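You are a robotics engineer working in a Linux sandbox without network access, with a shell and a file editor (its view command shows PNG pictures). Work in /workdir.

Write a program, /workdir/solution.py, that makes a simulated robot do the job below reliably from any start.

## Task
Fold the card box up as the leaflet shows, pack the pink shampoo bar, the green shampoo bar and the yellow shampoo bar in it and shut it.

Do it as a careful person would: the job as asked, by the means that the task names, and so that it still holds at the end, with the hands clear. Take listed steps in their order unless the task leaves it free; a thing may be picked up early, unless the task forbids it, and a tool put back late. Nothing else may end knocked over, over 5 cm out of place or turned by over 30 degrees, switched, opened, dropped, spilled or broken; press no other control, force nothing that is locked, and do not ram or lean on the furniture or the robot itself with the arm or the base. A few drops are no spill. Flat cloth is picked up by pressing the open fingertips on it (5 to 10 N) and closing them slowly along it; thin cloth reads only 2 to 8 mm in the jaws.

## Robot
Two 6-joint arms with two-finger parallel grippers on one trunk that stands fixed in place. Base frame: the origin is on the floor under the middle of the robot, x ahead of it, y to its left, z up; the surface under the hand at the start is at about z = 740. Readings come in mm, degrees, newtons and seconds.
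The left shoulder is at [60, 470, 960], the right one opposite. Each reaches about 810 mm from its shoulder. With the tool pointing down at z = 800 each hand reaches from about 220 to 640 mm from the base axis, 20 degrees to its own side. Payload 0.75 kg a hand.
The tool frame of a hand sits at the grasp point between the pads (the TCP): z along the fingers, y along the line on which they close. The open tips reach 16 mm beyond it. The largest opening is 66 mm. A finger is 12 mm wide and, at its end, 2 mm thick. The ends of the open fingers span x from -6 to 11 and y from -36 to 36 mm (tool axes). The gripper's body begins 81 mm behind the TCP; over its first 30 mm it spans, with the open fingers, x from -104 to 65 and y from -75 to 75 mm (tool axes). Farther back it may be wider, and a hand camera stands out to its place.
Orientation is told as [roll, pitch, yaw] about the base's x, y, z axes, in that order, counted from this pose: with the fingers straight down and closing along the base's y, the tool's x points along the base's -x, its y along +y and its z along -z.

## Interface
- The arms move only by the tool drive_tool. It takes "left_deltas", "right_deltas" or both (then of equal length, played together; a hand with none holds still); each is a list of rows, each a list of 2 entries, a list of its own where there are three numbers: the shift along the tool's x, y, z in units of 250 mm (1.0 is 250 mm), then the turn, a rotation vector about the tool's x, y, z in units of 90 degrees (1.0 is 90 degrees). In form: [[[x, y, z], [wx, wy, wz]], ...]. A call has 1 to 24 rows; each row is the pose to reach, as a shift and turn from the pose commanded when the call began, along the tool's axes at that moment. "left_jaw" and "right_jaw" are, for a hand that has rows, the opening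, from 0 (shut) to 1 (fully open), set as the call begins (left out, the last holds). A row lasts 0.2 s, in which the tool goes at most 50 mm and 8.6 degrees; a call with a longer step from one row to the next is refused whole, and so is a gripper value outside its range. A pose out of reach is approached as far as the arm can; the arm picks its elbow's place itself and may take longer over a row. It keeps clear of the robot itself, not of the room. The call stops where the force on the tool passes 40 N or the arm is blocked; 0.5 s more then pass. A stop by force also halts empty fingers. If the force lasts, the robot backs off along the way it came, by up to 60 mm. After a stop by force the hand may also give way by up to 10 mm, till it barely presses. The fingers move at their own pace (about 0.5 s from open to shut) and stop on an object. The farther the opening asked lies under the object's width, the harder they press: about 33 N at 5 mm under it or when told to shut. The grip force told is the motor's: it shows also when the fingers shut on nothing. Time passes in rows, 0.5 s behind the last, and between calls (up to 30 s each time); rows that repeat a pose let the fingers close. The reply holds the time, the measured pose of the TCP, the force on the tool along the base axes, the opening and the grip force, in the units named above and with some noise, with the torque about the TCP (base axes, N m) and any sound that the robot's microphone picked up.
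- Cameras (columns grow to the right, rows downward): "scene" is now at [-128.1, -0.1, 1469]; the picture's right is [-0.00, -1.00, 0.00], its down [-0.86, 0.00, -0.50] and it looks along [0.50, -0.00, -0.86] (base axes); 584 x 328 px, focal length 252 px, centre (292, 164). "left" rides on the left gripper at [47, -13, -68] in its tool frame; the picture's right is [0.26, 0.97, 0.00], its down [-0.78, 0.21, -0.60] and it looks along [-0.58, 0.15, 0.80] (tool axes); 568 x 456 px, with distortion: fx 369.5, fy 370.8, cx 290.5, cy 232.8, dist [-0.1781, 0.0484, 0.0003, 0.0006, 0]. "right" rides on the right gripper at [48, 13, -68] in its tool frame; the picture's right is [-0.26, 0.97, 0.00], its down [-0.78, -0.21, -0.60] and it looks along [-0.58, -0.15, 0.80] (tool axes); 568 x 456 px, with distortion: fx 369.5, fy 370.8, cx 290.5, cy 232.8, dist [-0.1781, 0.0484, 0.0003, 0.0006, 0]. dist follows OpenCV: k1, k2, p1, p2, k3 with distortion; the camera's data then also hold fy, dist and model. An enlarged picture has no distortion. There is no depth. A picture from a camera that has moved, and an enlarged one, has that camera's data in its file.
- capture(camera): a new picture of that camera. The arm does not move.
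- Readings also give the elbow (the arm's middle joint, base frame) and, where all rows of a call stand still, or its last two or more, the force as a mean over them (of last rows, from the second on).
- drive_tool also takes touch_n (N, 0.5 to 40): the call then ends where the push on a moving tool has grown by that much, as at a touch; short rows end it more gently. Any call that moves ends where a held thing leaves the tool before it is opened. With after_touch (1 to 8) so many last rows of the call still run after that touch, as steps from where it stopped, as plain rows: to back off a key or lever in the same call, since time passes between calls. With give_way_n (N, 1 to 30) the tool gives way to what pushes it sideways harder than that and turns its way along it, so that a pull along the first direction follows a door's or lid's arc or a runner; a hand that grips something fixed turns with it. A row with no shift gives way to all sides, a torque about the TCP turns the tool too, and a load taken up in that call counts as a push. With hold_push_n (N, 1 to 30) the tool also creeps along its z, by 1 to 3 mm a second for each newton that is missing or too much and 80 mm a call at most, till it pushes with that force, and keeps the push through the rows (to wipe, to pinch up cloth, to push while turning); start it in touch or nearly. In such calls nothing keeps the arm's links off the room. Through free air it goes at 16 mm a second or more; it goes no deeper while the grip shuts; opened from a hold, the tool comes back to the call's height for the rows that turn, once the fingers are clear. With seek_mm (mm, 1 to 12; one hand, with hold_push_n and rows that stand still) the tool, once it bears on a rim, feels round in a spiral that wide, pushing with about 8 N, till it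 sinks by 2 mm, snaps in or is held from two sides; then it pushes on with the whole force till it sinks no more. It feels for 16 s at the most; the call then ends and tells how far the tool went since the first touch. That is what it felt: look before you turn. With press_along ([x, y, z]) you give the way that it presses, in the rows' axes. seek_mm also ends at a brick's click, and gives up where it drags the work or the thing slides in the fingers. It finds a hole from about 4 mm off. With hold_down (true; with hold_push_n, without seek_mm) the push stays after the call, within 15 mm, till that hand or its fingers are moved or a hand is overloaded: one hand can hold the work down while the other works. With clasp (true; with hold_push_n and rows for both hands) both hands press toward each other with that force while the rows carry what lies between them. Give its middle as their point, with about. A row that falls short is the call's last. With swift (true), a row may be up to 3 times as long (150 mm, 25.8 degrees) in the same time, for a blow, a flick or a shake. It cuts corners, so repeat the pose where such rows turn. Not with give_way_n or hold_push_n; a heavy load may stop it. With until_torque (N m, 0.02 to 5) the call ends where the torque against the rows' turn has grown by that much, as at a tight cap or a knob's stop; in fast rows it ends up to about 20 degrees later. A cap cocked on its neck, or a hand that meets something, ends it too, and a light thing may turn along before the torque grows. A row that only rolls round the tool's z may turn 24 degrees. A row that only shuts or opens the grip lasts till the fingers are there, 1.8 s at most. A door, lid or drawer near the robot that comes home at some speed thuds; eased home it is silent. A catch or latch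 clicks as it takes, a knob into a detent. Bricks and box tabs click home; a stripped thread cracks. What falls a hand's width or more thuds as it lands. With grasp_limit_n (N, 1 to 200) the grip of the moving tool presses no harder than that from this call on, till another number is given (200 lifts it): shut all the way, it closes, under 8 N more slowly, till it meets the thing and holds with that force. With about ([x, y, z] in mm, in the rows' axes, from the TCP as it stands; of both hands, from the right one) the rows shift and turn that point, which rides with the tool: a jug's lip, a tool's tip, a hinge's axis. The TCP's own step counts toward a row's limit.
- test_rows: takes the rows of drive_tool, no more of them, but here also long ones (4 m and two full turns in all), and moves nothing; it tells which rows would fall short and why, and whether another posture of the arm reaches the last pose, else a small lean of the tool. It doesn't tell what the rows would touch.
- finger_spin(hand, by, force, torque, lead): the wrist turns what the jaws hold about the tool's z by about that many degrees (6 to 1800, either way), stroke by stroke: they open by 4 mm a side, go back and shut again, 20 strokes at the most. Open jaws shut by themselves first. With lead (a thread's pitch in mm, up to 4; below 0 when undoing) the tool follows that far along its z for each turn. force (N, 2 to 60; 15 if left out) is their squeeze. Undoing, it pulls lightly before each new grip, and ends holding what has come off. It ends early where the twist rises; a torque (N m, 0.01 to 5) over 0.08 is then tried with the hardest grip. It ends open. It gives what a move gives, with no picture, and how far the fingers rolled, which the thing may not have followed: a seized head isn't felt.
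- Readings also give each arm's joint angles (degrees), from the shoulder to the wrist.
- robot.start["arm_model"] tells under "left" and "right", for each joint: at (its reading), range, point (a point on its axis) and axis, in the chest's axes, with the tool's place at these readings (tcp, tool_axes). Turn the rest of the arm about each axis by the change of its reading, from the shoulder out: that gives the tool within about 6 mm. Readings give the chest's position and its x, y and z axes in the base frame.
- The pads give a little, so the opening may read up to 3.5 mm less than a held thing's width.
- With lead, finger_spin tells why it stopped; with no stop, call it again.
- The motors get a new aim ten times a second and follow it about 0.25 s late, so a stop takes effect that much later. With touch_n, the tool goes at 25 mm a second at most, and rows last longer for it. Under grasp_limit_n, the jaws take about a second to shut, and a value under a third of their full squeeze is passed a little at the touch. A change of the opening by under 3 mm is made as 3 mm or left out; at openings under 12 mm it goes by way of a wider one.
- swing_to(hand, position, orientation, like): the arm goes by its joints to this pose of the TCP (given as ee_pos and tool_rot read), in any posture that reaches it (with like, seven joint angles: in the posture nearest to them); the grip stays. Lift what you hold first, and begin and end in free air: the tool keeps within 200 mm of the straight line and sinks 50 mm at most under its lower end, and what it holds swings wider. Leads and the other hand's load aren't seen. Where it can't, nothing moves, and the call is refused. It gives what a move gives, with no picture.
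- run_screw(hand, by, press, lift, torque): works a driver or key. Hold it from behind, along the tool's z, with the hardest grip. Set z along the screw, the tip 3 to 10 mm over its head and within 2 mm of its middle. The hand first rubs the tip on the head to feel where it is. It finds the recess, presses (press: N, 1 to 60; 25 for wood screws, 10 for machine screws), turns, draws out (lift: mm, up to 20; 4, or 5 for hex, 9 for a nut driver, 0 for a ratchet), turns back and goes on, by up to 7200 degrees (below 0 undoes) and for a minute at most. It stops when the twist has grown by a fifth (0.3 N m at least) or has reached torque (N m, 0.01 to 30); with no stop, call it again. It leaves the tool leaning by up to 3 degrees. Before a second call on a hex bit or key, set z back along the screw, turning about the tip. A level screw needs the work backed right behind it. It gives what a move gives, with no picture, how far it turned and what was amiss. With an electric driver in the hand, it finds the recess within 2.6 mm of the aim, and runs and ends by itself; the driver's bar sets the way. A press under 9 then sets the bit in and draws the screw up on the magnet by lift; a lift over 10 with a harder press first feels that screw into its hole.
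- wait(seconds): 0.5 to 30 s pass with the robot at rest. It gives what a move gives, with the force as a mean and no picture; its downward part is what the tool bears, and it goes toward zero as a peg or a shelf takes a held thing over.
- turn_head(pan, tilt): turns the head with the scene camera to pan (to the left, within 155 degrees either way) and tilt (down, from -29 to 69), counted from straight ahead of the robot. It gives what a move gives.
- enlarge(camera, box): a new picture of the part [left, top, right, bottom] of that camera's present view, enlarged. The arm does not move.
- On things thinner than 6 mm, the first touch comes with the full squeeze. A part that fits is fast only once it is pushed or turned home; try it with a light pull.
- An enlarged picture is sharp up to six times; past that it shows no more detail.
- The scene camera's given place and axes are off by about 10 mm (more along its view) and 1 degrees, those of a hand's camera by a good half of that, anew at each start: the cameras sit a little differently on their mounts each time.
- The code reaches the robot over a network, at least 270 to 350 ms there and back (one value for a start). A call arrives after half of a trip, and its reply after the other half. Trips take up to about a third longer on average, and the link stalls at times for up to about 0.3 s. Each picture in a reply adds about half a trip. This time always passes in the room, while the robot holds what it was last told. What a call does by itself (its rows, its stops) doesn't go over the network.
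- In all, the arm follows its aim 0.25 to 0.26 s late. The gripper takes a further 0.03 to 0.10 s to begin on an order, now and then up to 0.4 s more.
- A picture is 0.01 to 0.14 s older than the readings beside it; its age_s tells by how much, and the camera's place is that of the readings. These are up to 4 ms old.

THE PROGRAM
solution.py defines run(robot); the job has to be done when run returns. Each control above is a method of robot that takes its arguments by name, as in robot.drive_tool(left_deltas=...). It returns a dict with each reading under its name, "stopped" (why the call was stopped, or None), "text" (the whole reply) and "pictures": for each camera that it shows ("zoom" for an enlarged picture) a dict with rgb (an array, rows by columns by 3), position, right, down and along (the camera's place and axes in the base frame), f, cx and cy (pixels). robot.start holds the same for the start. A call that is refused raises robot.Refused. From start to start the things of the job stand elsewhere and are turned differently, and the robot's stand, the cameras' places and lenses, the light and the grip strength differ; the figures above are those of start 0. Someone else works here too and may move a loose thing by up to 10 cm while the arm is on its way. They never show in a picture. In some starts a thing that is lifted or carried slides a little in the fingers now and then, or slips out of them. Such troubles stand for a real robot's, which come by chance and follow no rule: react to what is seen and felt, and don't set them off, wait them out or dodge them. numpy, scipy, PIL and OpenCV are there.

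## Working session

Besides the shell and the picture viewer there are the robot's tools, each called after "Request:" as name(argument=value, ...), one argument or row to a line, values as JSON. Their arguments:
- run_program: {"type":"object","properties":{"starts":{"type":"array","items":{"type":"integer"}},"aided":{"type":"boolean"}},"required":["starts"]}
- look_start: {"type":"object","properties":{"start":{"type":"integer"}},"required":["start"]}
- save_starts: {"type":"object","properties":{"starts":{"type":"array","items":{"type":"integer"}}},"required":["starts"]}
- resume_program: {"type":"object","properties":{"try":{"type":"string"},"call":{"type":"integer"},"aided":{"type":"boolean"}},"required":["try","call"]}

Start 0 reads:
t: 0.0
left_ee_pos: [427.4, 299.3, 1017.9]
left_tool_rot: [0.6, 1.1, -0.1]
left_contact_force: [0.1, 0.2, -0.1]
left_wrist_torque: [-0.03, -0.02, -0.01]
left_width: 66.0
left_finger_force: 0.1
left_joint angles: [24.9, 10.0, 0.0, 85.3, 0.0, 86.0, 24.8]
left_elbow: [160.0, 422.9, 1245.0]
right_ee_pos: [348.9, -48.2, 1029.6]
right_tool_rot: [-1.1, 0.8, 0.4]
right_contact_force: [0.8, 0.4, 1.7]
right_wrist_torque: [0.01, 0.06, -0.01]
right_width: 66.0
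right_finger_force: 0.1
right_joint angles: [55.6, 35.3, 0.0, 43.3, 0.0, 102.8, 55.2]
right_elbow: [184.9, -286.9, 1170.1]
chest position: [-0.1, -0.0, 960.1]
chest axes: [[1.0, 0.0, 0.0], [0.0, 1.0, 0.0], [0.0, 0.0, 1.0]]
head pan, tilt: [0.0, 59.8]
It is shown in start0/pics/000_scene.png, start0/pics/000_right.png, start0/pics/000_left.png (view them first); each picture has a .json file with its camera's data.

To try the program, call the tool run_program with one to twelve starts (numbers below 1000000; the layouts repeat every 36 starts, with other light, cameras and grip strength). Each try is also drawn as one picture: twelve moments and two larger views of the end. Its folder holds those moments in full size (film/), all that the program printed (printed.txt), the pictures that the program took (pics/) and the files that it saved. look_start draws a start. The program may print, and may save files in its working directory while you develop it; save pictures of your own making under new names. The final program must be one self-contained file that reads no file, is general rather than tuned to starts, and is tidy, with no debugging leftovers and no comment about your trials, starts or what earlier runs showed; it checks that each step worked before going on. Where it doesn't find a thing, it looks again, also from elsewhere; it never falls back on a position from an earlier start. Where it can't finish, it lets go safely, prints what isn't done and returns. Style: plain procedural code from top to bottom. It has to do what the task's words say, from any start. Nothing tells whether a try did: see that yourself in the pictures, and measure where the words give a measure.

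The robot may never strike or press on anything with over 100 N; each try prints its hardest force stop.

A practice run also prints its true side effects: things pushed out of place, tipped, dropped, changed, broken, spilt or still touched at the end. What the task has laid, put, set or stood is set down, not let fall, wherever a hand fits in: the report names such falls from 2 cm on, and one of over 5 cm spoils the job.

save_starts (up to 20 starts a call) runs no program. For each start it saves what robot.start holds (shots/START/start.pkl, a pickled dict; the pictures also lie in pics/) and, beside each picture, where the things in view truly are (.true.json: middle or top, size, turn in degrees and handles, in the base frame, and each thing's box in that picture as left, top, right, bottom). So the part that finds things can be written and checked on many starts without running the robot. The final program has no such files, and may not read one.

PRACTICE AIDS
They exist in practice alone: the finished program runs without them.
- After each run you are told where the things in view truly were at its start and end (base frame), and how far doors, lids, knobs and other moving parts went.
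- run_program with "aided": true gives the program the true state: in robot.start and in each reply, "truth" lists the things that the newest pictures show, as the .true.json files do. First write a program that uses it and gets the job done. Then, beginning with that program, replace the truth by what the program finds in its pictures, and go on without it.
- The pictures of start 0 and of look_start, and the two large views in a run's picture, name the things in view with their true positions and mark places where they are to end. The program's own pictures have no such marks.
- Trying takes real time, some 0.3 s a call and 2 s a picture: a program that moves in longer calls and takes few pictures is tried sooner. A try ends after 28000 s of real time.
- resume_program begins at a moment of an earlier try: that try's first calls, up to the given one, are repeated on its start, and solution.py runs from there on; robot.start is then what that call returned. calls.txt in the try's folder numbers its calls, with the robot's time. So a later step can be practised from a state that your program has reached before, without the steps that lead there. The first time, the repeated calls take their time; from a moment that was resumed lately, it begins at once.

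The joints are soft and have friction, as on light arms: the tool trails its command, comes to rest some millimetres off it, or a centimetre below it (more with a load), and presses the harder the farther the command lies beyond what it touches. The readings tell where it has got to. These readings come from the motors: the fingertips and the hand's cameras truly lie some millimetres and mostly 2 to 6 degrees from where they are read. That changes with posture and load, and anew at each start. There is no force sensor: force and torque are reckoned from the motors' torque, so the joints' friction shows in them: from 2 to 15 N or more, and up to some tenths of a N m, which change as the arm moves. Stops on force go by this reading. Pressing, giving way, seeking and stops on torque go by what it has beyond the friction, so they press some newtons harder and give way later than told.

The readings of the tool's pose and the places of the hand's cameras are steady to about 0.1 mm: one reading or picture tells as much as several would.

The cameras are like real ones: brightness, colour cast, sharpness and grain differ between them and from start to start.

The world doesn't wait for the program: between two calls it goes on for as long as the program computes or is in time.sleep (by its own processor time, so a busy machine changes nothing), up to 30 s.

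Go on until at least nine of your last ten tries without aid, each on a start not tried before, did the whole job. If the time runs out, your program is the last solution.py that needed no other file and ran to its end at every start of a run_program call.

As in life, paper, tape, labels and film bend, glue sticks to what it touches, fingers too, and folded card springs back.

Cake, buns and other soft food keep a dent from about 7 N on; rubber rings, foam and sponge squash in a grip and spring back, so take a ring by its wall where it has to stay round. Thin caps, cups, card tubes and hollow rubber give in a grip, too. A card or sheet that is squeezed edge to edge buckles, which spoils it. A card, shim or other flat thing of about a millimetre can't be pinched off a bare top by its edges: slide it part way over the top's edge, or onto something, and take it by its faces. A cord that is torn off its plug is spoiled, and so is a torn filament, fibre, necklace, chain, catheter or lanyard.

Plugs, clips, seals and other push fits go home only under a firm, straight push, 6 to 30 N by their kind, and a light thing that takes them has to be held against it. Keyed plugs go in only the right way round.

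```bash
cd /workdir && ls -laR . | head -50 && for f in start0/pics/*.json; do echo $f; cat $f; echo; done; nproc; free -g; python3 -V; pip list 2>/dev/null
```

```text
.:
total 16
drwxr-xr-x  4 agent agent 4096 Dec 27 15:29 .
drwxr-xr-x 22 root  root  4096 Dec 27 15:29 ..
drwxr-xr-x  2 agent agent 4096 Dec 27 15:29 pics
drwxr-xr-x  3 agent agent 4096 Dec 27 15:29 start0

./pics:
total 8
drwxr-xr-x 2 agent agent 4096 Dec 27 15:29 .
drwxr-xr-x 4 agent agent 4096 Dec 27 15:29 ..

./start0:
total 12
drwxr-xr-x 3 agent agent 4096 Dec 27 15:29 .
drwxr-xr-x 4 agent agent 4096 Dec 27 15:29 ..
drwxr-xr-x 2 agent agent 4096 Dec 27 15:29 pics

./start0/pics:
total 984
drwxr-xr-x 2 agent agent   4096 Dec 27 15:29 .
drwxr-xr-x 3 agent agent   4096 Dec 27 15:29 ..
-rw-r--r-- 1 agent agent    270 Jan  1  1970 000_left.json
-rw-r--r-- 1 agent agent 331495 Jan  1  1970 000_left.png
-rw-r--r-- 1 agent agent    274 Jan  1  1970 000_right.json
-rw-r--r-- 1 agent agent 340958 Jan  1  1970 000_right.png
-rw-r--r-- 1 agent agent    194 Jan  1  1970 000_scene.json
-rw-r--r-- 1 agent agent 309519 Jan  1  1970 000_scene.png
start0/pics/000_left.json
{"position": [381.0, 286.3, 1086.6], "right": [-0.2542, 0.967, 0.0133], "down": [0.787, 0.1989, 0.584], "along": [0.5622, 0.159, -0.8116], "f": 369.5, "cx": 290.5, "cy": 232.8, "fy": 370.8, "dist": [-0.1781, 0.0484, 0.0003, 0.0006, 0], "model": "radial", "age_s": 0.051}
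start0/pics/000_right.json
{"position": [302.6, -34.8, 1097.6], "right": [0.2493, 0.9682, -0.0231], "down": [0.7846, -0.188, 0.5908], "along": [0.5676, -0.1654, -0.8065], "f": 369.5, "cx": 290.5, "cy": 232.8, "fy": 370.8, "dist": [-0.1781, 0.0484, 0.0003, 0.0006, 0], "model": "radial", "age_s": 0.02}
start0/pics/000_scene.json
{"position": [-128.1, -0.1, 1469.0], "right": [-0.0005, -1.0, 0.0], "down": [-0.8645, 0.0004, -0.5027], "along": [0.5027, -0.0002, -0.8645], "f": 251.9, "cx": 292.0, "cy": 164.0, "age_s": 0.037}
2
               total        used        free      shared  buff/cache   available
Mem:               3           0           3           0           0           3
Swap:              0           0           0
Python 3.13.15
```

View /workdir/start0/pics/000_scene.png

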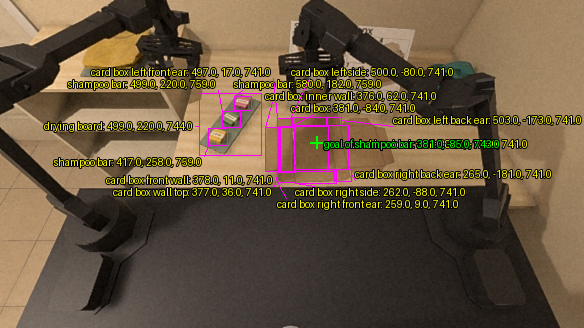

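View /workdir/start0/pics/000_right.png

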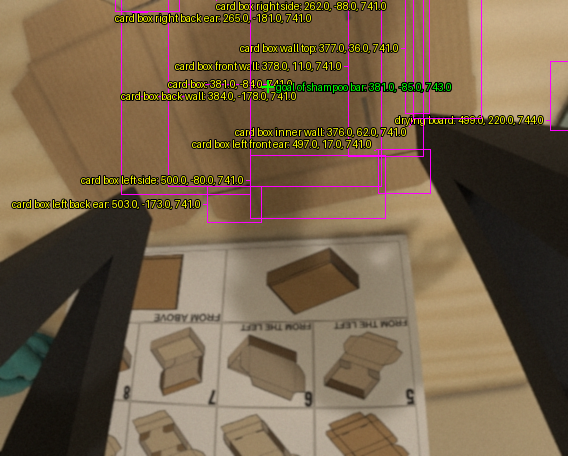

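View /workdir/start0/pics/000_left.png

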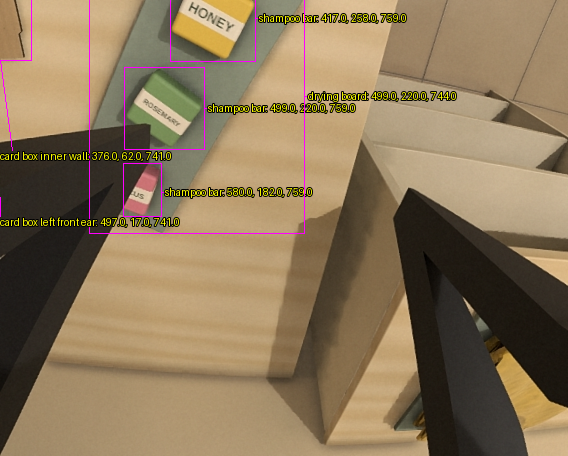

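Request:
save_starts(
  starts=[0,1,2,3,4,5,6,7,8,9,10,11,12,13,14,15,16,17,18,19],
)

```text
shots/0: start.pkl, pics/000_scene.true.json, pics/000_right.true.json, pics/000_left.true.json
shots/1: start.pkl, pics/000_scene.true.json, pics/000_right.true.json, pics/000_left.true.json
shots/2: start.pkl, pics/000_scene.true.json, pics/000_right.true.json, pics/000_left.true.json
shots/3: start.pkl, pics/000_scene.true.json, pics/000_right.true.json, pics/000_left.true.json
shots/4: start.pkl, pics/000_scene.true.json, pics/000_right.true.json, pics/000_left.true.json
shots/5: start.pkl, pics/000_scene.true.json, pics/000_right.true.json, pics/000_left.true.json
shots/6: start.pkl, pics/000_scene.true.json, pics/000_right.true.json, pics/000_left.true.json
shots/7: start.pkl, pics/000_scene.true.json, pics/000_right.true.json, pics/000_left.true.json
shots/8: start.pkl, pics/000_scene.true.json, pics/000_right.true.json, pics/000_left.true.json
shots/9: start.pkl, pics/000_scene.true.json, pics/000_right.true.json, pics/000_left.true.json
shots/10: start.pkl, pics/000_scene.true.json, pics/000_right.true.json, pics/000_left.true.json
shots/11: start.pkl, pics/000_scene.true.json, pics/000_right.true.json, pics/000_left.true.json
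shots/12: start.pkl, pics/000_scene.true.json, pics/000_right.true.json, pics/000_left.true.json
shots/13: start.pkl, pics/000_scene.true.json, pics/000_right.true.json, pics/000_left.true.json
shots/14: start.pkl, pics/000_scene.true.json, pics/000_right.true.json, pics/000_left.true.json
shots/15: start.pkl, pics/000_scene.true.json, pics/000_right.true.json, pics/000_left.true.json
shots/16: start.pkl, pics/000_scene.true.json, pics/000_right.true.json, pics/000_left.true.json
shots/17: start.pkl, pics/000_scene.true.json, pics/000_right.true.json, pics/000_left.true.json
shots/18: start.pkl, pics/000_scene.true.json, pics/000_right.true.json, pics/000_left.true.json
shots/19: start.pkl, pics/000_scene.true.json, pics/000_right.true.json, pics/000_left.true.json
```

Request:
look_start(
  start=1,
)

```text
t: 0.0
left_ee_pos: [368.2, 198.0, 1022.4]
left_tool_rot: [0.7, 1.0, -0.1]
left_contact_force: [0.0, -0.5, 0.1]
left_wrist_torque: [0.03, -0.05, 0.01]
left_width: 66.0
left_finger_force: 0.1
left_joint angles: [41.4, 11.1, 0.0, 83.0, 0.2, 87.2, 41.2]
left_elbow: [147.0, 393.0, 1243.0]
right_ee_pos: [392.2, -214.2, 1001.3]
right_tool_rot: [-0.7, 1.0, 0.2]
right_contact_force: [-0.1, -0.2, -0.8]
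right_wrist_torque: [0.02, -0.03, 0.0]
right_width: 66.0
right_finger_force: 0.0
right_joint angles: [37.6, 13.1, 0.0, 84.1, 0.0, 84.0, 37.4]
right_elbow: [159.9, -393.1, 1239.0]
chest position: [-0.1, 0.0, 960.0]
chest axes: [[1.0, 0.0, 0.0], [0.0, 1.0, 0.0], [0.0, 0.0, 1.0]]
head pan, tilt: [1.9, 49.5]
pictures: runs/002_start1/pics/000_scene.png, runs/002_start1/pics/000_right.png, runs/002_start1/pics/000_left.png
```

```bash
cd /workdir && cat shots/0/pics/000_scene.true.json; echo; python3 -c "
import pickle,pprint
d=pickle.load(open('shots/0/start.pkl','rb'))
for k,v in d.items():
    if k=='pictures':
        for c,p in v.items(): print(c,{a:(b.shape if hasattr(b,'shape') and a=='rgb' else b) for a,b in p.items()})
    else: print(k); pprint.pprint(v,width=200)
"; python3 -c "import numpy,scipy,cv2,PIL;print(numpy.__version__,scipy.__version__,cv2.__version__,PIL.__version__)"; python3 -c "import matplotlib" ; python3 -c "import mujoco"; which gcc g++ cc
```

```text
{"time_s": 0.0, "things": [{"name": "card box", "centre": [381.0, -84.0, 741.0], "size": [193.0, 143.0, 3.0], "yaw": -178.0, "tilt": 0, "foot_top_z": [740.0, 743.0], "box": [291, 125, 335, 171]}, {"name": "shampoo bar", "centre": [580.0, 182.0, 759.0], "size": [50.0, 50.0, 22.0], "yaw": 71.0, "tilt": 0, "foot_top_z": [748.0, 770.0], "box": [234, 96, 251, 110]}, {"name": "card box inside", "top": [381.0, -85.0, 743.0], "size": [166.0, 106.0], "yaw": -178.0}, {"name": "shampoo bar", "centre": [499.0, 220.0, 759.0], "size": [50.0, 50.0, 22.0], "yaw": 57.0, "tilt": 0, "foot_top_z": [748.0, 770.0], "box": [222, 111, 240, 127]}, {"name": "shampoo bar", "centre": [417.0, 258.0, 759.0], "size": [50.0, 50.0, 22.0], "yaw": 68.0, "tilt": 0, "foot_top_z": [748.0, 770.0], "box": [208, 128, 227, 145]}, {"name": "drying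 board", "centre": [499.0, 220.0, 744.0], "size": [110.0, 280.0, 8.0], "yaw": 65.0, "tilt": 0, "foot_top_z": [740.0, 748.0], "box": [199, 93, 261, 155]}, {"name": "card box front wall", "centre": [378.0, 11.0, 741.0], "moves": "turns", "axis": [1.0, 0.03, 0.0], "pivot": [379.0, -12.0, 741.0], "now": -0.0, "shut_open": [90.0, 0.0], "box": [279, 126, 294, 172]}, {"name": "card box right side", "centre": [262.0, -88.0, 741.0], "moves": "turns", "axis": [-0.03, 1.0, 0.0], "pivot": [285.0, -87.0, 741.0], "now": 0.0, "shut_open": [90.0, 0.0], "box": [295, 169, 336, 183]}, {"name": "card box wall top", "centre": [377.0, 36.0, 741.0], "moves": "turns", "axis": [1.0, 0.03, 0.0], "pivot": [377.0, 33.0, 741.0], "now": -0.0, "shut_open": [90.0, 0.0], "box": [278, 127, 280, 171]}, {"name": "card box right front ear", "centre": [259.0, 9.0, 741.0], "handles": [[262.0, 32.0, 741.0]], "moves": "turns", "axis": [1.0, 0.03, 0.0], "pivot": [259.0, -19.0, 741.0], "now": -0.0, "shut_open": [90.0, 0.0], "box": [277, 171, 295, 182]}, {"name": "card box inner wall", "centre": [376.0, 62.0, 741.0], "handles": [[376.0, 76.0, 741.0]], "moves": "turns", "axis": [1.0, 0.03, 0.0], "pivot": [377.0, 40.0, 741.0], "now": 0.0, "shut_open": [90.0, 0.0], "box": [265, 127, 279, 171]}, {"name": "card box back wall", "centre": [384.0, -178.0, 741.0], "moves": "turns", "axis": [-1.0, -0.03, 0.0], "pivot": [383.0, -155.0, 741.0], "now": -0.0, "shut_open": [90.0, 0.0], "box": [328, 125, 348, 169]}, {"name": "card box left side", "centre": [500.0, -80.0, 741.0], "moves": "turns", "axis": [0.03, -1.0, 0.0], "pivot": [477.0, -80.0, 741.0], "now": 0.0, "shut_open": [90.0, 0.0], "box": [291, 117, 327, 126]}, {"name": "card box right back ear", "centre": [265.0, -181.0, 741.0], "handles": [[270.0, -200.0, 741.0]], "moves":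 "turns", "axis": [-1.0, -0.03, 0.0], "pivot": [264.0, -156.0, 741.0], "now": 0.0, "shut_open": [90.0, 0.0], "box": [334, 169, 351, 181]}, {"name": "card box left front ear", "centre": [497.0, 17.0, 741.0], "handles": [[487.0, 39.0, 741.0]], "moves": "turns", "axis": [1.0, 0.03, 0.0], "pivot": [498.0, -12.0, 741.0], "now": -0.0, "shut_open": [90.0, 0.0], "box": [277, 118, 292, 127]}, {"name": "card box left back ear", "centre": [503.0, -173.0, 741.0], "handles": [[495.0, -193.0, 741.0]], "moves": "turns", "axis": [-1.0, -0.03, 0.0], "pivot": [503.0, -148.0, 741.0], "now": 0.0, "shut_open": [90.0, 0.0], "box": [326, 117, 341, 125]}]}
stopped
None
text
('t: 0.0\n'
 'left_ee_pos: [427.4, 299.3, 1017.9]\n'
 'left_tool_rot: [0.6, 1.1, -0.1]\n'
 'left_contact_force: [0.1, 0.2, -0.1]\n'
 'left_wrist_torque: [-0.03, -0.02, -0.01]\n'
 'left_width: 66.0\n'
 'left_finger_force: 0.1\n'
 'left_joint angles: [24.9, 10.0, 0.0, 85.3, 0.0, 86.0, 24.8]\n'
 'left_elbow: [160.0, 422.9, 1245.0]\n'
 'right_ee_pos: [348.9, -48.2, 1029.6]\n'
 'right_tool_rot: [-1.1, 0.8, 0.4]\n'
 'right_contact_force: [0.8, 0.4, 1.7]\n'
 'right_wrist_torque: [0.01, 0.06, -0.01]\n'
 'right_width: 66.0\n'
 'right_finger_force: 0.1\n'
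 'right_joint angles: [55.6, 35.3, 0.0, 43.3, 0.0, 102.8, 55.2]\n'
 'right_elbow: [184.9, -286.9, 1170.1]\n'
 'chest position: [-0.1, -0.0, 960.1]\n'
 'chest axes: [[1.0, 0.0, 0.0], [0.0, 1.0, 0.0], [0.0, 0.0, 1.0]]\n'
 'head pan, tilt: [0.0, 59.8]')
t
0.0
left_ee_pos
[427.4, 299.3, 1017.9]
left_tool_rot
[0.6, 1.1, -0.1]
left_contact_force
[0.1, 0.2, -0.1]
left_wrist_torque
[-0.03, -0.02, -0.01]
left_width
66.0
left_finger_force
0.1
left_joint angles
[24.9, 10.0, 0.0, 85.3, 0.0, 86.0, 24.8]
left_elbow
[160.0, 422.9, 1245.0]
right_ee_pos
[348.9, -48.2, 1029.6]
right_tool_rot
[-1.1, 0.8, 0.4]
right_contact_force
[0.8, 0.4, 1.7]
right_wrist_torque
[0.01, 0.06, -0.01]
right_width
66.0
right_finger_force
0.1
right_joint angles
[55.6, 35.3, 0.0, 43.3, 0.0, 102.8, 55.2]
right_elbow
[184.9, -286.9, 1170.1]
chest position
[-0.1, -0.0, 960.1]
chest axes
[[1.0, 0.0, 0.0], [0.0, 1.0, 0.0], [0.0, 0.0, 1.0]]
head pan, tilt
[0.0, 59.8]
scene {'position': array([-1.281e+02, -1.000e-01,  1.469e+03]), 'right': array([-5.e-04, -1.e+00,  0.e+00]), 'down': array([-8.645e-01,  4.000e-04, -5.027e-01]), 'along': array([ 5.027e-01, -2.000e-04, -8.645e-01]), 'f': 251.9, 'cx': 292.0, 'cy': 164.0, 'age_s': 0.037, 'rgb': (328, 584, 3)}
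right {'position': array([ 302.6,  -34.8, 1097.6]), 'right': array([ 0.2493,  0.9682, -0.0231]), 'down': array([ 0.7846, -0.188 ,  0.5908]), 'along': array([ 0.5676, -0.1654, -0.8065]), 'f': 369.5, 'cx': 290.5, 'cy': 232.8, 'fy': 370.8, 'dist': array([-0.1781,  0.0484,  0.0003,  0.0006,  0.    ]), 'model': 'radial', 'age_s': 0.02, 'rgb': (456, 568, 3)}
left {'position': array([ 381. ,  286.3, 1086.6]), 'right': array([-0.2542,  0.967 ,  0.0133]), 'down': array([0.787 , 0.1989, 0.584 ]), 'along': array([ 0.5622,  0.159 , -0.8116]), 'f': 369.5, 'cx': 290.5, 'cy': 232.8, 'fy': 370.8, 'dist': array([-0.1781,  0.0484,  0.0003,  0.0006,  0.    ]), 'model': 'radial', 'age_s': 0.051, 'rgb': (456, 568, 3)}
arm_model
{'left': {'at': [24.94, 10.0, 0.01, 85.26, -0.03, 86.0, 24.8],
          'axis': [[0.0, 0.0, -1.0], [0.4217, 0.9067, 0.0], [0.0, 0.0, 0.0], [0.4217, 0.9067, 0.0], [-0.9029, 0.4199, 0.0917], [0.4218, 0.9067, 0.0005], [0.0198, -0.0097, 0.9998]],
          'point': [[60.0, 470.0, -48.0], [60.0, 470.0, 0.0], [60.0, 470.0, 0.0], [160.4, 423.3, 285.1], [341.0, 339.3, 266.8], [431.3, 297.3, 257.6], [429.2, 298.3, 152.9]],
          'range': [[-175.0, 175.0], [-104.0, 70.0], [0.0, 0.0], [2.0, 178.0], [-175.0, 175.0], [-105.0, 126.0], [-175.0, 175.0]],
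          'slides': [False, False, False, False, False, False, False],
          'tcp': [427.4, 299.3, 57.9],
          'tool_axes': [[-0.9998, 0.0016, 0.019], [0.0018, 1.0, 0.0097], [-0.019, 0.0097, -0.9998]]},
 'right': {'at': [55.61, 35.32, 0.0, 43.31, 0.03, 102.77, 55.16],
           'axis': [[0.0, 0.0, 1.0], [-0.8252, 0.5648, 0.0], [0.0, 0.0, 0.0], [-0.8252, 0.5648, 0.0], [0.5537, 0.809, 0.1972], [-0.8253, 0.5647, 0.0005], [-0.0142, -0.0198, -0.9997]],
           'point': [[60.0, -470.0, -48.1], [60.0, -470.0, 0.0], [60.0, -470.0, 0.0], [185.4, -286.8, 210.4], [296.2, -125.0, 249.8], [351.5, -44.1, 269.5], [350.0, -46.2, 164.8]],
           'range': [[-175.0, 175.0], [-104.0, 70.0], [0.0, 0.0], [2.0, 178.0], [-175.0, 175.0], [-105.0, 126.0], [-175.0, 175.0]],
           'slides': [False, False, False, False, False, False, False],
           'tcp': [348.8, -48.0, 69.8],
           'tool_axes': [[-0.9999, -0.007, 0.0135], [-0.0072, 0.9998, -0.0197], [-0.0134, -0.0198, -0.9997]]}}
2.3.5 1.16.1 4.12.0 12.3.0Traceback (most recent call last):
  File "<string>", line 1, in <module>
    import matplotlib
ModuleNotFoundError: No module named 'matplotlib'
which: no gcc in (/usr/local/sbin:/usr/local/bin:/usr/sbin:/usr/bin:/sbin:/bin)
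which: no g++ in (/usr/local/sbin:/usr/local/bin:/usr/sbin:/usr/bin:/sbin:/bin)
which: no cc in (/usr/local/sbin:/usr/local/bin:/usr/sbin:/usr/bin:/sbin:/bin)
```

View /workdir/runs/002_start1/pics/000_scene.png

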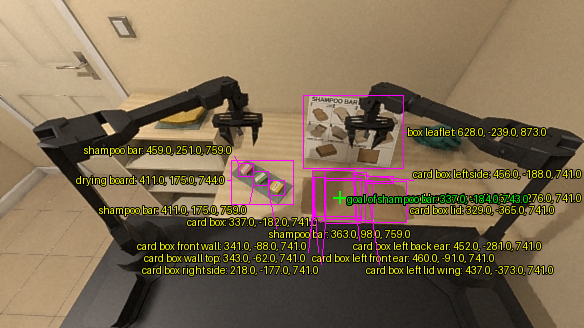

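```bash
cd /workdir && python3 -c "
import json,glob
for s in range(20):
    T={}
    bars=[]
    for c in ['scene','left','right']:
        d=json.load(open(f'shots/{s}/pics/000_{c}.true.json'))
        for t in d['things']:
            if t['name']=='shampoo bar':
                if t['centre'] not in [b[0] for b in bars]: bars.append((t['centre'],t['yaw'],t['size']))
            else: T[t['name']]=t
    b=T['card box']
    print(s,b['centre'],b['yaw'],b['size'],'| board',T['drying board']['centre'],T['drying board']['yaw'],'| leaf',T.get('box leaflet',{}).get('centre'),T.get('box leaflet',{}).get('yaw'),[(x[0][:2],x[1]) for x in bars], bars[0][2], [k for k in T if not k.startswith('card box') and k not in ('drying board','box leaflet')])
d=json.load(open(f'shots/1/pics/000_scene.true.json'))
for t in d['things']: print(t)
"
python3 -c "
from PIL import Image
W=Image.new('RGB',(584*3,328*4))
for s in range(12):
    W.paste(Image.open(f'/workdir/shots/{s}/pics/000_scene.png'),(584*(s%3),328*(s//3)))
W.save('/workdir/m.png')"
```

```text
0 [381.0, -84.0, 741.0] -178.0 [193.0, 143.0, 3.0] | board [499.0, 220.0, 744.0] 65.0 | leaf None None [([580.0, 182.0], 71.0), ([499.0, 220.0], 57.0), ([417.0, 258.0], 68.0)] [50.0, 50.0, 22.0] []
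1 [337.0, -182.0, 741.0] 177.0 [193.0, 143.0, 3.0] | board [411.0, 175.0, 744.0] 148.0 | leaf [628.0, -239.0, 873.0] -97.0 [([459.0, 251.0], 154.0), ([411.0, 175.0], 140.0), ([363.0, 98.0], 151.0)] [50.0, 50.0, 22.0] []
2 [352.0, -143.0, 741.0] -175.0 [193.0, 143.0, 3.0] | board [431.0, 192.0, 744.0] 26.0 | leaf None None [([470.0, 111.0], 32.0), ([431.0, 192.0], 18.0), ([391.0, 273.0], 29.0)] [50.0, 50.0, 22.0] []Traceback (most recent call last):
  File "<string>", line 13, in <module>
    print(s,b['centre'],b['yaw'],b['size'],'| board',T['drying board']['centre'],T['drying board']['yaw'],'| leaf',T.get('box leaflet',{}).get('centre'),T.get('box leaflet',{}).get('yaw'),[(x[0][:2],x[1]) for x in bars], bars[0][2], [k for k in T if not k.startswith('card box') and k not in ('drying board','box leaflet')])
                                                     ~^^^^^^^^^^^^^^^^
KeyError: 'drying board'
```

View /workdir/m.png

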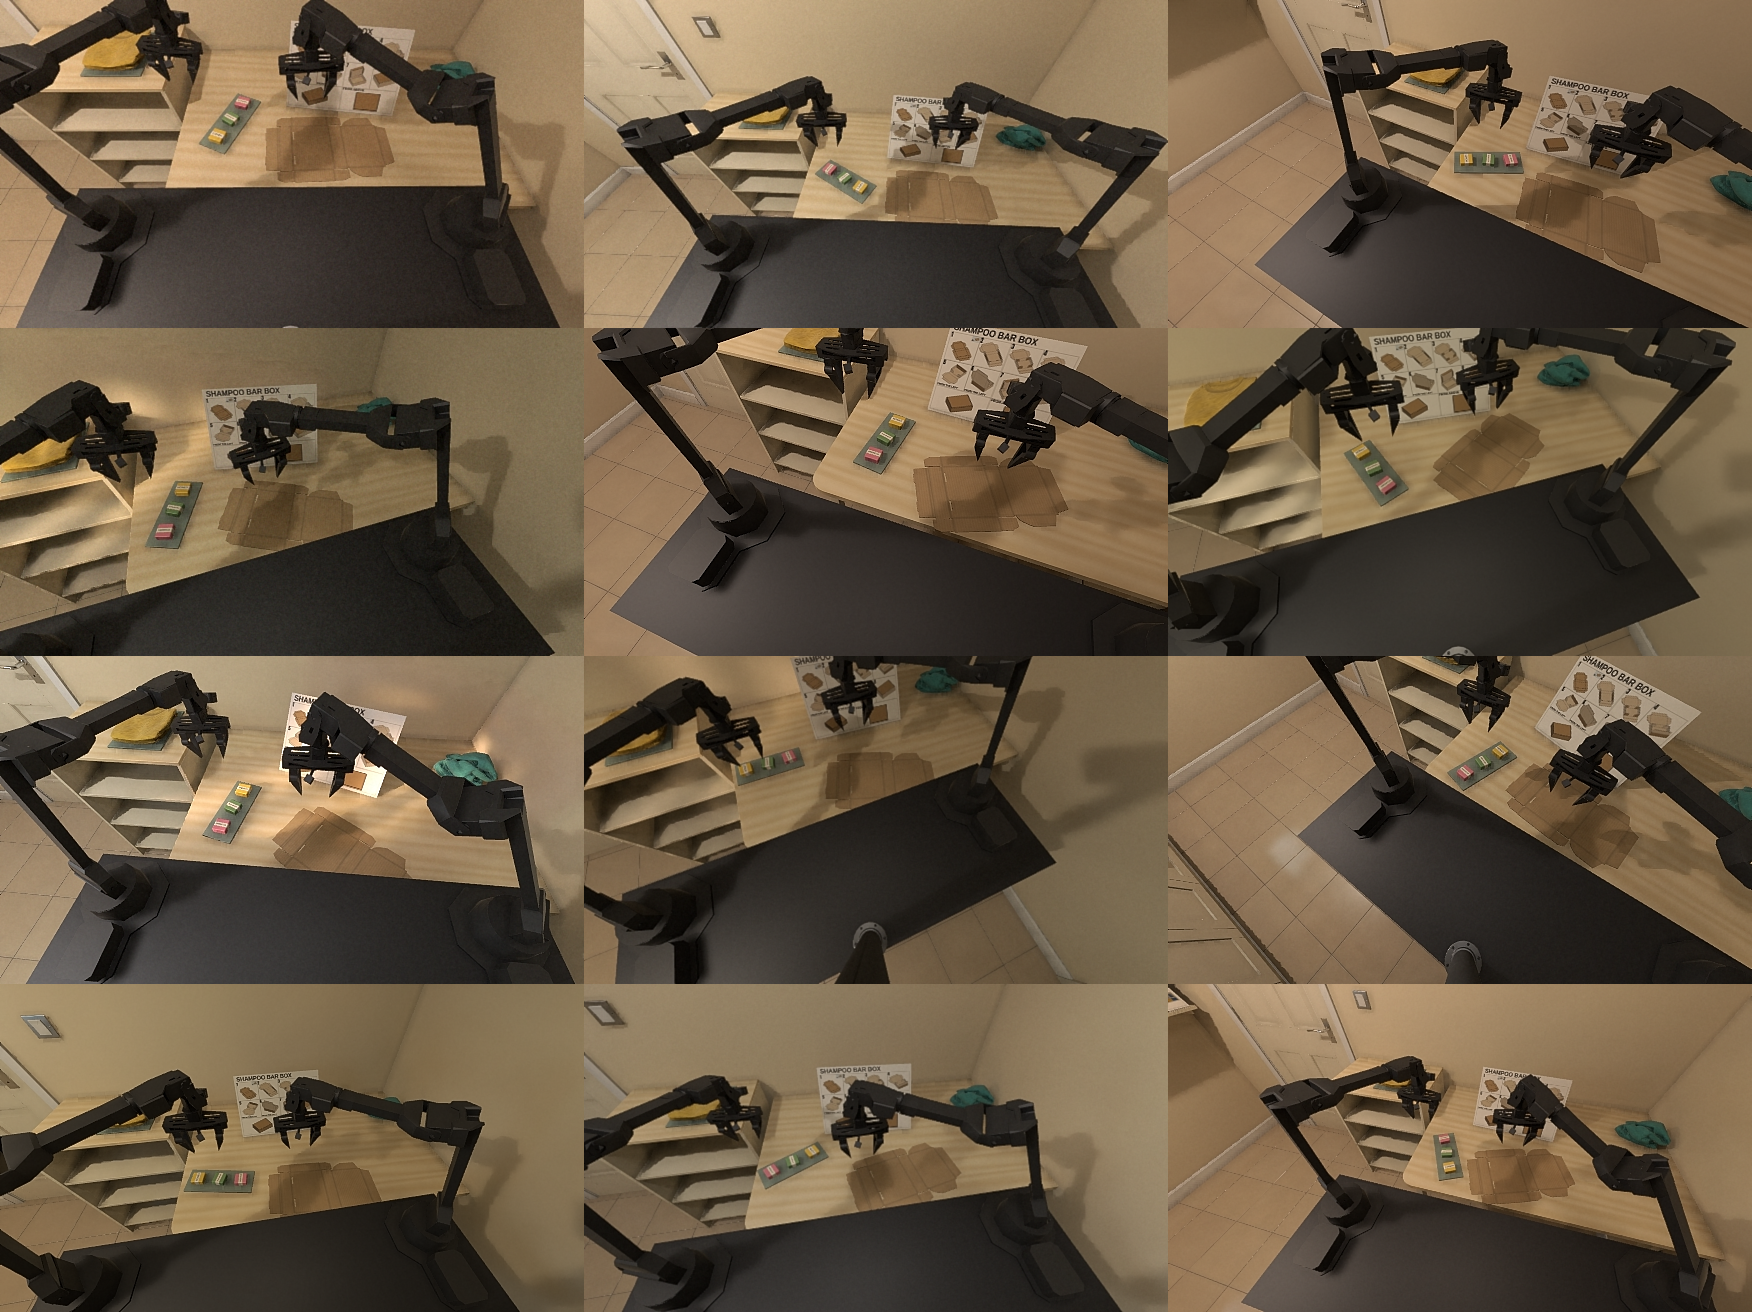

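Request:
save_starts(
  starts=[20,21,22,23,24,25,26,27,28,29,30,31,32,33,34,35],
)

```text
shots/20: start.pkl, pics/000_scene.true.json, pics/000_right.true.json, pics/000_left.true.json
shots/21: start.pkl, pics/000_scene.true.json, pics/000_right.true.json, pics/000_left.true.json
shots/22: start.pkl, pics/000_scene.true.json, pics/000_right.true.json, pics/000_left.true.json
shots/23: start.pkl, pics/000_scene.true.json, pics/000_right.true.json, pics/000_left.true.json
shots/24: start.pkl, pics/000_scene.true.json, pics/000_right.true.json, pics/000_left.true.json
shots/25: start.pkl, pics/000_scene.true.json, pics/000_right.true.json, pics/000_left.true.json
shots/26: start.pkl, pics/000_scene.true.json, pics/000_right.true.json, pics/000_left.true.json
shots/27: start.pkl, pics/000_scene.true.json, pics/000_right.true.json, pics/000_left.true.json
shots/28: start.pkl, pics/000_scene.true.json, pics/000_right.true.json, pics/000_left.true.json
shots/29: start.pkl, pics/000_scene.true.json, pics/000_right.true.json, pics/000_left.true.json
shots/30: start.pkl, pics/000_scene.true.json, pics/000_right.true.json, pics/000_left.true.json
shots/31: start.pkl, pics/000_scene.true.json, pics/000_right.true.json, pics/000_left.true.json
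shots/32: start.pkl, pics/000_scene.true.json, pics/000_right.true.json, pics/000_left.true.json
shots/33: start.pkl, pics/000_scene.true.json, pics/000_right.true.json, pics/000_left.true.json
shots/34: start.pkl, pics/000_scene.true.json, pics/000_right.true.json, pics/000_left.true.json
shots/35: start.pkl, pics/000_scene.true.json, pics/000_right.true.json, pics/000_left.true.json
```

```bash
cd /workdir && cat > lay.py <<'E'
import json,glob,pickle
for s in range(36):
    T={}
    bars=[]
    for c in ['scene','left','right']:
        d=json.load(open(f'shots/{s}/pics/000_{c}.true.json'))
        for t in d['things']:
            if t['name']=='shampoo bar':
                if t['centre'] not in [b[0] for b in bars]: bars.append((t['centre'],t['yaw'],t['size']))
            else: T[t['name']]=t
    b=T.get('card box',{})
    g=lambda n,k:T.get(n,{}).get(k)
    st=pickle.load(open(f'shots/{s}/start.pkl','rb'))
    print(s,b.get('centre'),b.get('yaw'),b.get('size'),'| board',g('drying board','centre'),g('drying board','yaw'),'| leaf',g('box leaflet','centre'),g('box leaflet','yaw'),[(x[0][:2],x[1]) for x in bars], [k for k in T if not k.startswith('card box') and k not in ('drying board','box leaflet')], st['chest position'],st['arm_model']['left']['point'][1], st['pictures']['scene']['position'])
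d=json.load(open(f'shots/1/pics/000_scene.true.json'))
for t in d['things']: print(t)
E
python3 lay.py
```

```text
0 [381.0, -84.0, 741.0] -178.0 [193.0, 143.0, 3.0] | board [499.0, 220.0, 744.0] 65.0 | leaf None None [([580.0, 182.0], 71.0), ([499.0, 220.0], 57.0), ([417.0, 258.0], 68.0)] [] [-0.1, -0.0, 960.1] [60.0, 470.0, 0.0] [-1.281e+02 -1.000e-01  1.469e+03]
1 [337.0, -182.0, 741.0] 177.0 [193.0, 143.0, 3.0] | board [411.0, 175.0, 744.0] 148.0 | leaf [628.0, -239.0, 873.0] -97.0 [([459.0, 251.0], 154.0), ([411.0, 175.0], 140.0), ([363.0, 98.0], 151.0)] [] [-0.1, 0.0, 960.0] [60.0, 470.0, 0.0] [-119.7    2.8 1491.3]
2 [352.0, -143.0, 741.0] -175.0 [193.0, 143.0, 3.0] | board [431.0, 192.0, 744.0] 26.0 | leaf None None [([470.0, 111.0], 32.0), ([431.0, 192.0], 18.0), ([391.0, 273.0], 29.0)] [] [-0.0, -0.2, 960.1] [60.0, 470.0, 0.0] [-131.2   36.9 1487.5]
3 [372.0, -110.0, 741.0] 154.0 [193.0, 143.0, 3.0] | board None None | leaf None None [([390.0, 241.0], -105.0), ([474.0, 209.0], -119.0), ([558.0, 176.0], -108.0)] [] [0.0, 0.2, 960.0] [60.0, 470.0, 0.0] [-125.1  -25.4 1489.3]
4 [409.0, -84.0, 741.0] -158.0 [193.0, 143.0, 3.0] | board None None | leaf None None [([429.0, 245.0], -92.0), ([518.0, 232.0], -106.0), ([607.0, 220.0], -95.0)] [] [-0.0, -0.0, 960.0] [60.0, 470.0, 0.0] [-133.9   26.8 1480.1]
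5 [345.0, -258.0, 741.0] -147.0 [193.0, 143.0, 3.0] | board [428.0, 122.0, 744.0] -68.0 | leaf None None [([344.0, 89.0], -62.0), ([428.0, 122.0], -76.0), ([511.0, 155.0], -65.0)] [] [0.0, 0.0, 959.9] [60.0, 470.0, 0.0] [-136.7  -21.7 1475.9]
6 [305.0, -66.0, 741.0] 146.0 [193.0, 143.0, 3.0] | board [440.0, 285.0, 744.0] -104.0 | leaf None None [([352.0, 307.0], -98.0), ([440.0, 285.0], -112.0), ([527.0, 263.0], -101.0)] [] [-0.1, 0.0, 960.1] [60.0, 470.0, 0.0] [-126.2    7.6 1483.7]
7 [339.0, -206.0, 741.0] 160.0 [193.0, 143.0, 3.0] | board [561.0, 153.0, 744.0] -1.0 | leaf None None [([560.0, 63.0], 5.0), ([561.0, 153.0], -9.0), ([562.0, 243.0], 2.0)] [] [-0.1, -0.0, 960.2] [60.0, 470.0, 0.0] [-145.8  -26.  1469.8]
8 [400.0, 9.0, 741.0] 172.0 [193.0, 143.0, 3.0] | board [386.0, 325.0, 744.0] -108.0 | leaf None None [([300.0, 353.0], -102.0), ([386.0, 325.0], -116.0), ([471.0, 297.0], -105.0)] [] [0.0, -0.1, 960.1] [60.0, 470.0, 0.0] [-151.9   38.3 1470.4]
9 [318.0, -173.0, 741.0] 176.0 [193.0, 143.0, 3.0] | board [420.0, 193.0, 744.0] -11.0 | leaf None None [([404.0, 105.0], -5.0), ([420.0, 193.0], -19.0), ([437.0, 281.0], -8.0)] [] [-0.1, 0.2, 960.0] [60.0, 470.0, 0.0] [-119.   -16.4 1494.6]
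10 [337.0, -142.0, 741.0] -168.0 [193.0, 143.0, 3.0] | board [482.0, 256.0, 744.0] -154.0 | leaf None None [([442.0, 337.0], -148.0), ([482.0, 256.0], -162.0), ([522.0, 176.0], -151.0)] [] [0.1, -0.1, 960.1] [60.0, 470.0, 0.0] [-121.2  -14.6 1490.9]
11 [411.0, -40.0, 741.0] -161.0 [193.0, 143.0, 3.0] | board [448.0, 248.0, 744.0] 115.0 | leaf None None [([530.0, 286.0], 121.0), ([448.0, 248.0], 107.0), ([366.0, 210.0], 118.0)] [] [0.1, -0.0, 960.1] [60.0, 470.0, 0.0] [-119.8   23.4 1486.4]
12 [361.0, -182.0, 741.0] -24.0 [193.0, 143.0, 3.0] | board [436.0, 215.0, 744.0] 100.0 | leaf None None [([525.0, 230.0], 106.0), ([436.0, 215.0], 92.0), ([347.0, 200.0], 103.0)] [] [-0.2, -0.2, 960.0] [60.0, 470.0, 0.0] [-127.7   20.6 1484.6]
13 [353.0, -141.0, 741.0] 150.0 [193.0, 143.0, 3.0] | board [495.0, 212.0, 744.0] 114.0 | leaf None None [([577.0, 248.0], 120.0), ([495.0, 212.0], 106.0), ([413.0, 175.0], 117.0)] [] [0.0, -0.2, 960.2] [60.0, 470.0, 0.0] [-114.5  -10.  1500. ]
14 [378.0, -183.0, 741.0] 167.0 [193.0, 143.0, 3.0] | board [502.0, 161.0, 744.0] 112.0 | leaf None None [([586.0, 194.0], 118.0), ([502.0, 161.0], 104.0), ([418.0, 128.0], 115.0)] [] [-0.1, -0.1, 960.0] [60.0, 470.0, 0.0] [-122.2  -21.2 1491.5]
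15 [452.0, -86.0, 741.0] -150.0 [193.0, 143.0, 3.0] | board [467.0, 179.0, 744.0] -86.0 | leaf None None [([377.0, 173.0], -80.0), ([467.0, 179.0], -94.0), ([556.0, 186.0], -83.0)] [] [0.0, -0.2, 960.0] [60.0, 470.0, 0.0] [-129.7  -11.2 1480.3]
16 [399.0, -133.0, 741.0] 168.0 [193.0, 143.0, 3.0] | board [431.0, 208.0, 744.0] 5.0 | leaf None None [([439.0, 118.0], 11.0), ([431.0, 208.0], -3.0), ([424.0, 297.0], 8.0)] [] [0.0, -0.1, 959.9] [60.0, 470.0, 0.0] [-128.3  -22.6 1484.5]
17 [323.0, -81.0, 741.0] 10.0 [193.0, 143.0, 3.0] | board [519.0, 272.0, 744.0] 114.0 | leaf None None [([601.0, 309.0], 120.0), ([519.0, 272.0], 106.0), ([437.0, 236.0], 117.0)] [] [0.1, 0.1, 959.9] [60.0, 470.0, 0.0] [-125.6  -11.3 1484.9]
18 [357.0, -114.0, 741.0] 166.0 [193.0, 143.0, 3.0] | board None None | leaf None None [([574.0, 184.0], 64.0), ([497.0, 231.0], 50.0), ([421.0, 279.0], 61.0)] [] [0.1, -0.0, 959.9] [60.0, 470.0, 0.0] [-121.9    9.5 1489.1]
19 [419.0, -299.0, 741.0] 178.0 [193.0, 143.0, 3.0] | board [395.0, 71.0, 744.0] 14.0 | leaf None None [([418.0, -16.0], 20.0), ([395.0, 71.0], 6.0), ([373.0, 159.0], 17.0)] [] [0.1, -0.0, 960.0] [60.0, 470.0, 0.0] [-127.7  -28.7 1487.5]
20 [332.0, -37.0, 741.0] -141.0 [193.0, 143.0, 3.0] | board [428.0, 394.0, 744.0] -97.0 | leaf None None [([339.0, 404.0], -90.0), ([428.0, 394.0], -104.0), ([517.0, 384.0], -93.0)] [] [-0.1, 0.1, 959.9] [60.0, 470.0, 0.0] [-122.3   -5.7 1488.1]
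21 [367.0, -77.0, 741.0] 153.0 [193.0, 143.0, 3.0] | board [501.0, 259.0, 744.0] -64.0 | leaf None None [([421.0, 220.0], -58.0), ([501.0, 259.0], -72.0), ([582.0, 299.0], -61.0)] [] [0.1, -0.0, 960.1] [60.0, 470.0, 0.0] [-119.8   14.1 1492.9]
22 [275.0, -122.0, 741.0] 177.0 [193.0, 143.0, 3.0] | board [422.0, 199.0, 744.0] 11.0 | leaf [640.0, -146.0, 873.0] -87.0 [([440.0, 111.0], 17.0), ([422.0, 199.0], 3.0), ([404.0, 287.0], 14.0)] [] [0.2, 0.0, 960.0] [60.0, 470.0, 0.0] [-124.5   24.2 1489.6]
23 [339.0, -200.0, 741.0] 158.0 [193.0, 143.0, 3.0] | board [414.0, 165.0, 744.0] -83.0 | leaf [661.0, -166.0, 873.0] -97.0 [([324.0, 155.0], -77.0), ([414.0, 165.0], -91.0), ([503.0, 175.0], -80.0)] [] [0.0, -0.1, 960.1] [60.0, 470.0, 0.0] [-125.3  -21.1 1487.5]
24 [344.0, -198.0, 741.0] -179.0 [193.0, 143.0, 3.0] | board [436.0, 225.0, 744.0] -67.0 | leaf None None [([353.0, 190.0], -61.0), ([436.0, 225.0], -75.0), ([519.0, 261.0], -64.0)] [] [-0.0, 0.1, 960.0] [60.0, 470.0, 0.0] [-143.2  -23.9 1471.1]
25 [290.0, -9.0, 741.0] 164.0 [193.0, 143.0, 3.0] | board [525.0, 255.0, 744.0] 73.0 | leaf None None [([611.0, 228.0], 79.0), ([525.0, 255.0], 65.0), ([439.0, 281.0], 76.0)] [] [0.2, 0.0, 960.0] [60.0, 470.0, 0.0] [-132.2   -7.6 1477.5]
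26 [374.0, -177.0, 741.0] -20.0 [193.0, 143.0, 3.0] | board [425.0, 279.0, 744.0] -93.0 | leaf None None [([335.0, 283.0], -87.0), ([425.0, 279.0], -101.0), ([515.0, 274.0], -90.0)] [] [0.3, -0.1, 959.9] [60.0, 470.0, 0.0] [-140.8  -15.1 1470.9]
27 [398.0, -26.0, 741.0] -172.0 [193.0, 143.0, 3.0] | board [340.0, 348.0, 744.0] 178.0 | leaf None None [([343.0, 438.0], -176.0), ([340.0, 348.0], 170.0), ([336.0, 258.0], -179.0)] [] [-0.3, 0.2, 959.9] [60.0, 470.0, 0.0] [-1.1630e+02  3.0000e-01  1.4964e+03]
28 [438.0, -121.0, 741.0] -179.0 [193.0, 143.0, 3.0] | board None None | leaf None None [([568.0, 295.0], 173.0), ([549.0, 207.0], 159.0), ([529.0, 119.0], 170.0)] [] [0.2, 0.1, 960.0] [60.0, 470.0, 0.0] [-121.6  -19.8 1491.8]
29 [387.0, -220.0, 741.0] -166.0 [193.0, 143.0, 3.0] | board [414.0, 156.0, 744.0] 139.0 | leaf None None [([473.0, 224.0], 145.0), ([414.0, 156.0], 131.0), ([355.0, 88.0], 142.0)] [] [0.0, 0.1, 959.8] [60.0, 470.0, 0.0] [-126.1  -11.2 1484.2]
30 [292.0, -107.0, 741.0] 145.0 [193.0, 143.0, 3.0] | board [516.0, 165.0, 744.0] 118.0 | leaf None None [([596.0, 208.0], 124.0), ([516.0, 165.0], 110.0), ([437.0, 122.0], 121.0)] [] [-0.1, -0.1, 960.0] [60.0, 470.0, 0.0] [-140.5  -17.  1471.6]
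31 [314.0, -134.0, 741.0] -178.0 [193.0, 143.0, 3.0] | board None None | leaf [677.0, -230.0, 873.0] -83.0 [([480.0, 88.0], -74.0), ([569.0, 104.0], -88.0), ([657.0, 119.0], -77.0)] [] [-0.1, 0.1, 960.0] [60.0, 470.0, 0.0] [-144.4  -31.7 1472.8]
32 [301.0, -228.0, 741.0] 179.0 [193.0, 143.0, 3.0] | board [445.0, 175.0, 744.0] 17.0 | leaf None None [([471.0, 89.0], 23.0), ([445.0, 175.0], 9.0), ([418.0, 261.0], 20.0)] [] [0.1, 0.2, 960.0] [60.0, 470.0, 0.0] [-145.   -18.8 1468.5]
33 [424.0, -173.0, 741.0] 158.0 [193.0, 143.0, 3.0] | board [548.0, 136.0, 744.0] 96.0 | leaf None None [([638.0, 146.0], 102.0), ([548.0, 136.0], 88.0), ([459.0, 127.0], 99.0)] [] [0.1, 0.1, 959.8] [60.0, 470.0, 0.0] [-119.1   25.8 1497.7]
34 [406.0, -108.0, 741.0] -159.0 [193.0, 143.0, 3.0] | board None None | leaf None None [([525.0, 228.0], 118.0), ([441.0, 194.0], 104.0), ([358.0, 161.0], 115.0)] [] [-0.1, -0.0, 959.8] [60.0, 470.0, 0.0] [-132.     9.2 1477.9]
35 [316.0, -56.0, 741.0] 160.0 [193.0, 143.0, 3.0] | board [369.0, 282.0, 744.0] -30.0 | leaf None None [([324.0, 204.0], -24.0), ([369.0, 282.0], -38.0), ([414.0, 360.0], -27.0)] [] [0.2, -0.1, 960.0] [60.0, 470.0, 0.0] [-125.4   23.  1488.1]
{'name': 'card box', 'centre': [337.0, -182.0, 741.0], 'size': [193.0, 143.0, 3.0], 'yaw': 177.0, 'tilt': 0, 'foot_top_z': [740.0, 743.0], 'box': [324, 178, 361, 219]}
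{'name': 'shampoo bar', 'centre': [459.0, 251.0, 759.0], 'size': [50.0, 50.0, 22.0], 'yaw': 154.0, 'tilt': 0, 'foot_top_z': [748.0, 770.0], 'box': [238, 163, 253, 176]}
{'name': 'card box inside', 'top': [337.0, -184.0, 743.0], 'size': [166.0, 106.0], 'yaw': 177.0}
{'name': 'shampoo bar', 'centre': [411.0, 175.0, 759.0], 'size': [50.0, 50.0, 22.0], 'yaw': 140.0, 'tilt': 0, 'foot_top_z': [748.0, 770.0], 'box': [253, 171, 268, 185]}
{'name': 'shampoo bar', 'centre': [363.0, 98.0, 759.0], 'size': [50.0, 50.0, 22.0], 'yaw': 151.0, 'tilt': 0, 'foot_top_z': [748.0, 770.0], 'box': [269, 180, 284, 195]}
{'name': 'card box left side', 'centre': [456.0, -188.0, 741.0], 'moves': 'turns', 'axis': [-0.05, -1.0, 0.0], 'pivot': [434.0, -187.0, 741.0], 'now': 0.0, 'shut_open': [90.0, 0.0], 'box': [324, 170, 354, 180]}
{'name': 'card box back wall', 'centre': [333.0, -276.0, 741.0], 'moves': 'turns', 'axis': [-1.0, 0.05, 0.0], 'pivot': [334.0, -254.0, 741.0], 'now': -0.0, 'shut_open': [90.0, 0.0], 'box': [355, 180, 372, 220]}
{'name': 'card box left back ear', 'centre': [452.0, -281.0, 741.0], 'handles': [[442.0, -300.0, 741.0]], 'moves': 'turns', 'axis': [-1.0, 0.05, 0.0], 'pivot': [454.0, -256.0, 741.0], 'now': 0.0, 'shut_open': [90.0, 0.0], 'box': [353, 172, 366, 180]}
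{'name': 'drying board', 'centre': [411.0, 175.0, 744.0], 'size': [110.0, 280.0, 8.0], 'yaw': 148.0, 'tilt': 0, 'foot_top_z': [740.0, 748.0], 'box': [231, 160, 293, 204]}
{'name': 'box leaflet', 'centre': [628.0, -239.0, 873.0], 'size': [420.0, 193.0, 265.0], 'yaw': -97.0, 'tilt': 0, 'foot_top_z': [740.0, 1005.0], 'box': [303, 95, 403, 168]}
{'name': 'card box front wall', 'centre': [341.0, -88.0, 741.0], 'moves': 'turns', 'axis': [1.0, -0.05, 0.0], 'pivot': [340.0, -111.0, 741.0], 'now': -0.0, 'shut_open': [90.0, 0.0], 'box': [313, 177, 325, 216]}
{'name': 'card box left front ear', 'centre': [460.0, -91.0, 741.0], 'handles': [[452.0, -68.0, 741.0]], 'moves': 'turns', 'axis': [1.0, -0.05, 0.0], 'pivot': [460.0, -120.0, 741.0], 'now': -0.0, 'shut_open': [90.0, 0.0], 'box': [312, 170, 324, 177]}
{'name': 'card box lid', 'centre': [329.0, -365.0, 741.0], 'moves': 'turns', 'axis': [-1.0, 0.05, 0.0], 'pivot': [332.0, -299.0, 741.0], 'now': 0.0, 'shut_open': [90.0, 0.0], 'box': [365, 181, 406, 222]}
{'name': 'card box left lid wing', 'centre': [437.0, -373.0, 741.0], 'handles': [[449.0, -384.0, 741.0]], 'moves': 'turns', 'axis': [-0.05, -1.0, 0.0], 'pivot': [421.0, -370.0, 741.0], 'now': 0.0, 'shut_open': [90.0, 0.0], 'box': [366, 176, 393, 183]}
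{'name': 'card box wall top', 'centre': [343.0, -62.0, 741.0], 'moves': 'turns', 'axis': [1.0, -0.05, 0.0], 'pivot': [343.0, -66.0, 741.0], 'now': -0.0, 'shut_open': [90.0, 0.0], 'box': [312, 177, 314, 215]}
{'name': 'card box right side', 'centre': [218.0, -177.0, 741.0], 'moves': 'turns', 'axis': [0.05, 1.0, 0.0], 'pivot': [241.0, -178.0, 741.0], 'now': 0.0, 'shut_open': [90.0, 0.0], 'box': [325, 216, 360, 223]}
```

```bash
cd /workdir && cat > solution.py <<'E'
import numpy as np, json
from PIL import Image
def run(robot):
    print(robot.start.get('truth'))
    r=robot.swing_to(hand='right',position=[380,-560,1020],orientation=[0,0,0])
    print(r['text'])
    r=robot.swing_to(hand='left',position=[380,450,1020],orientation=[0,0,0])
    r=robot.turn_head(pan=-17,tilt=42)
    print(r['text'], r.keys(), r['pictures'].keys())
    r=robot.capture(camera='scene')
    print(json.dumps(r.get('truth')))
    for b in [[230,90,360,180],[230,90,300,135],[290,90,360,135],[230,130,300,175],[290,130,360,175],[230,170,360,260]]:
        r=robot.enlarge(camera='scene',box=b)
        print(r['text'], r['pictures']['zoom']['rgb'].shape)
E
```

```text
(no output)
```

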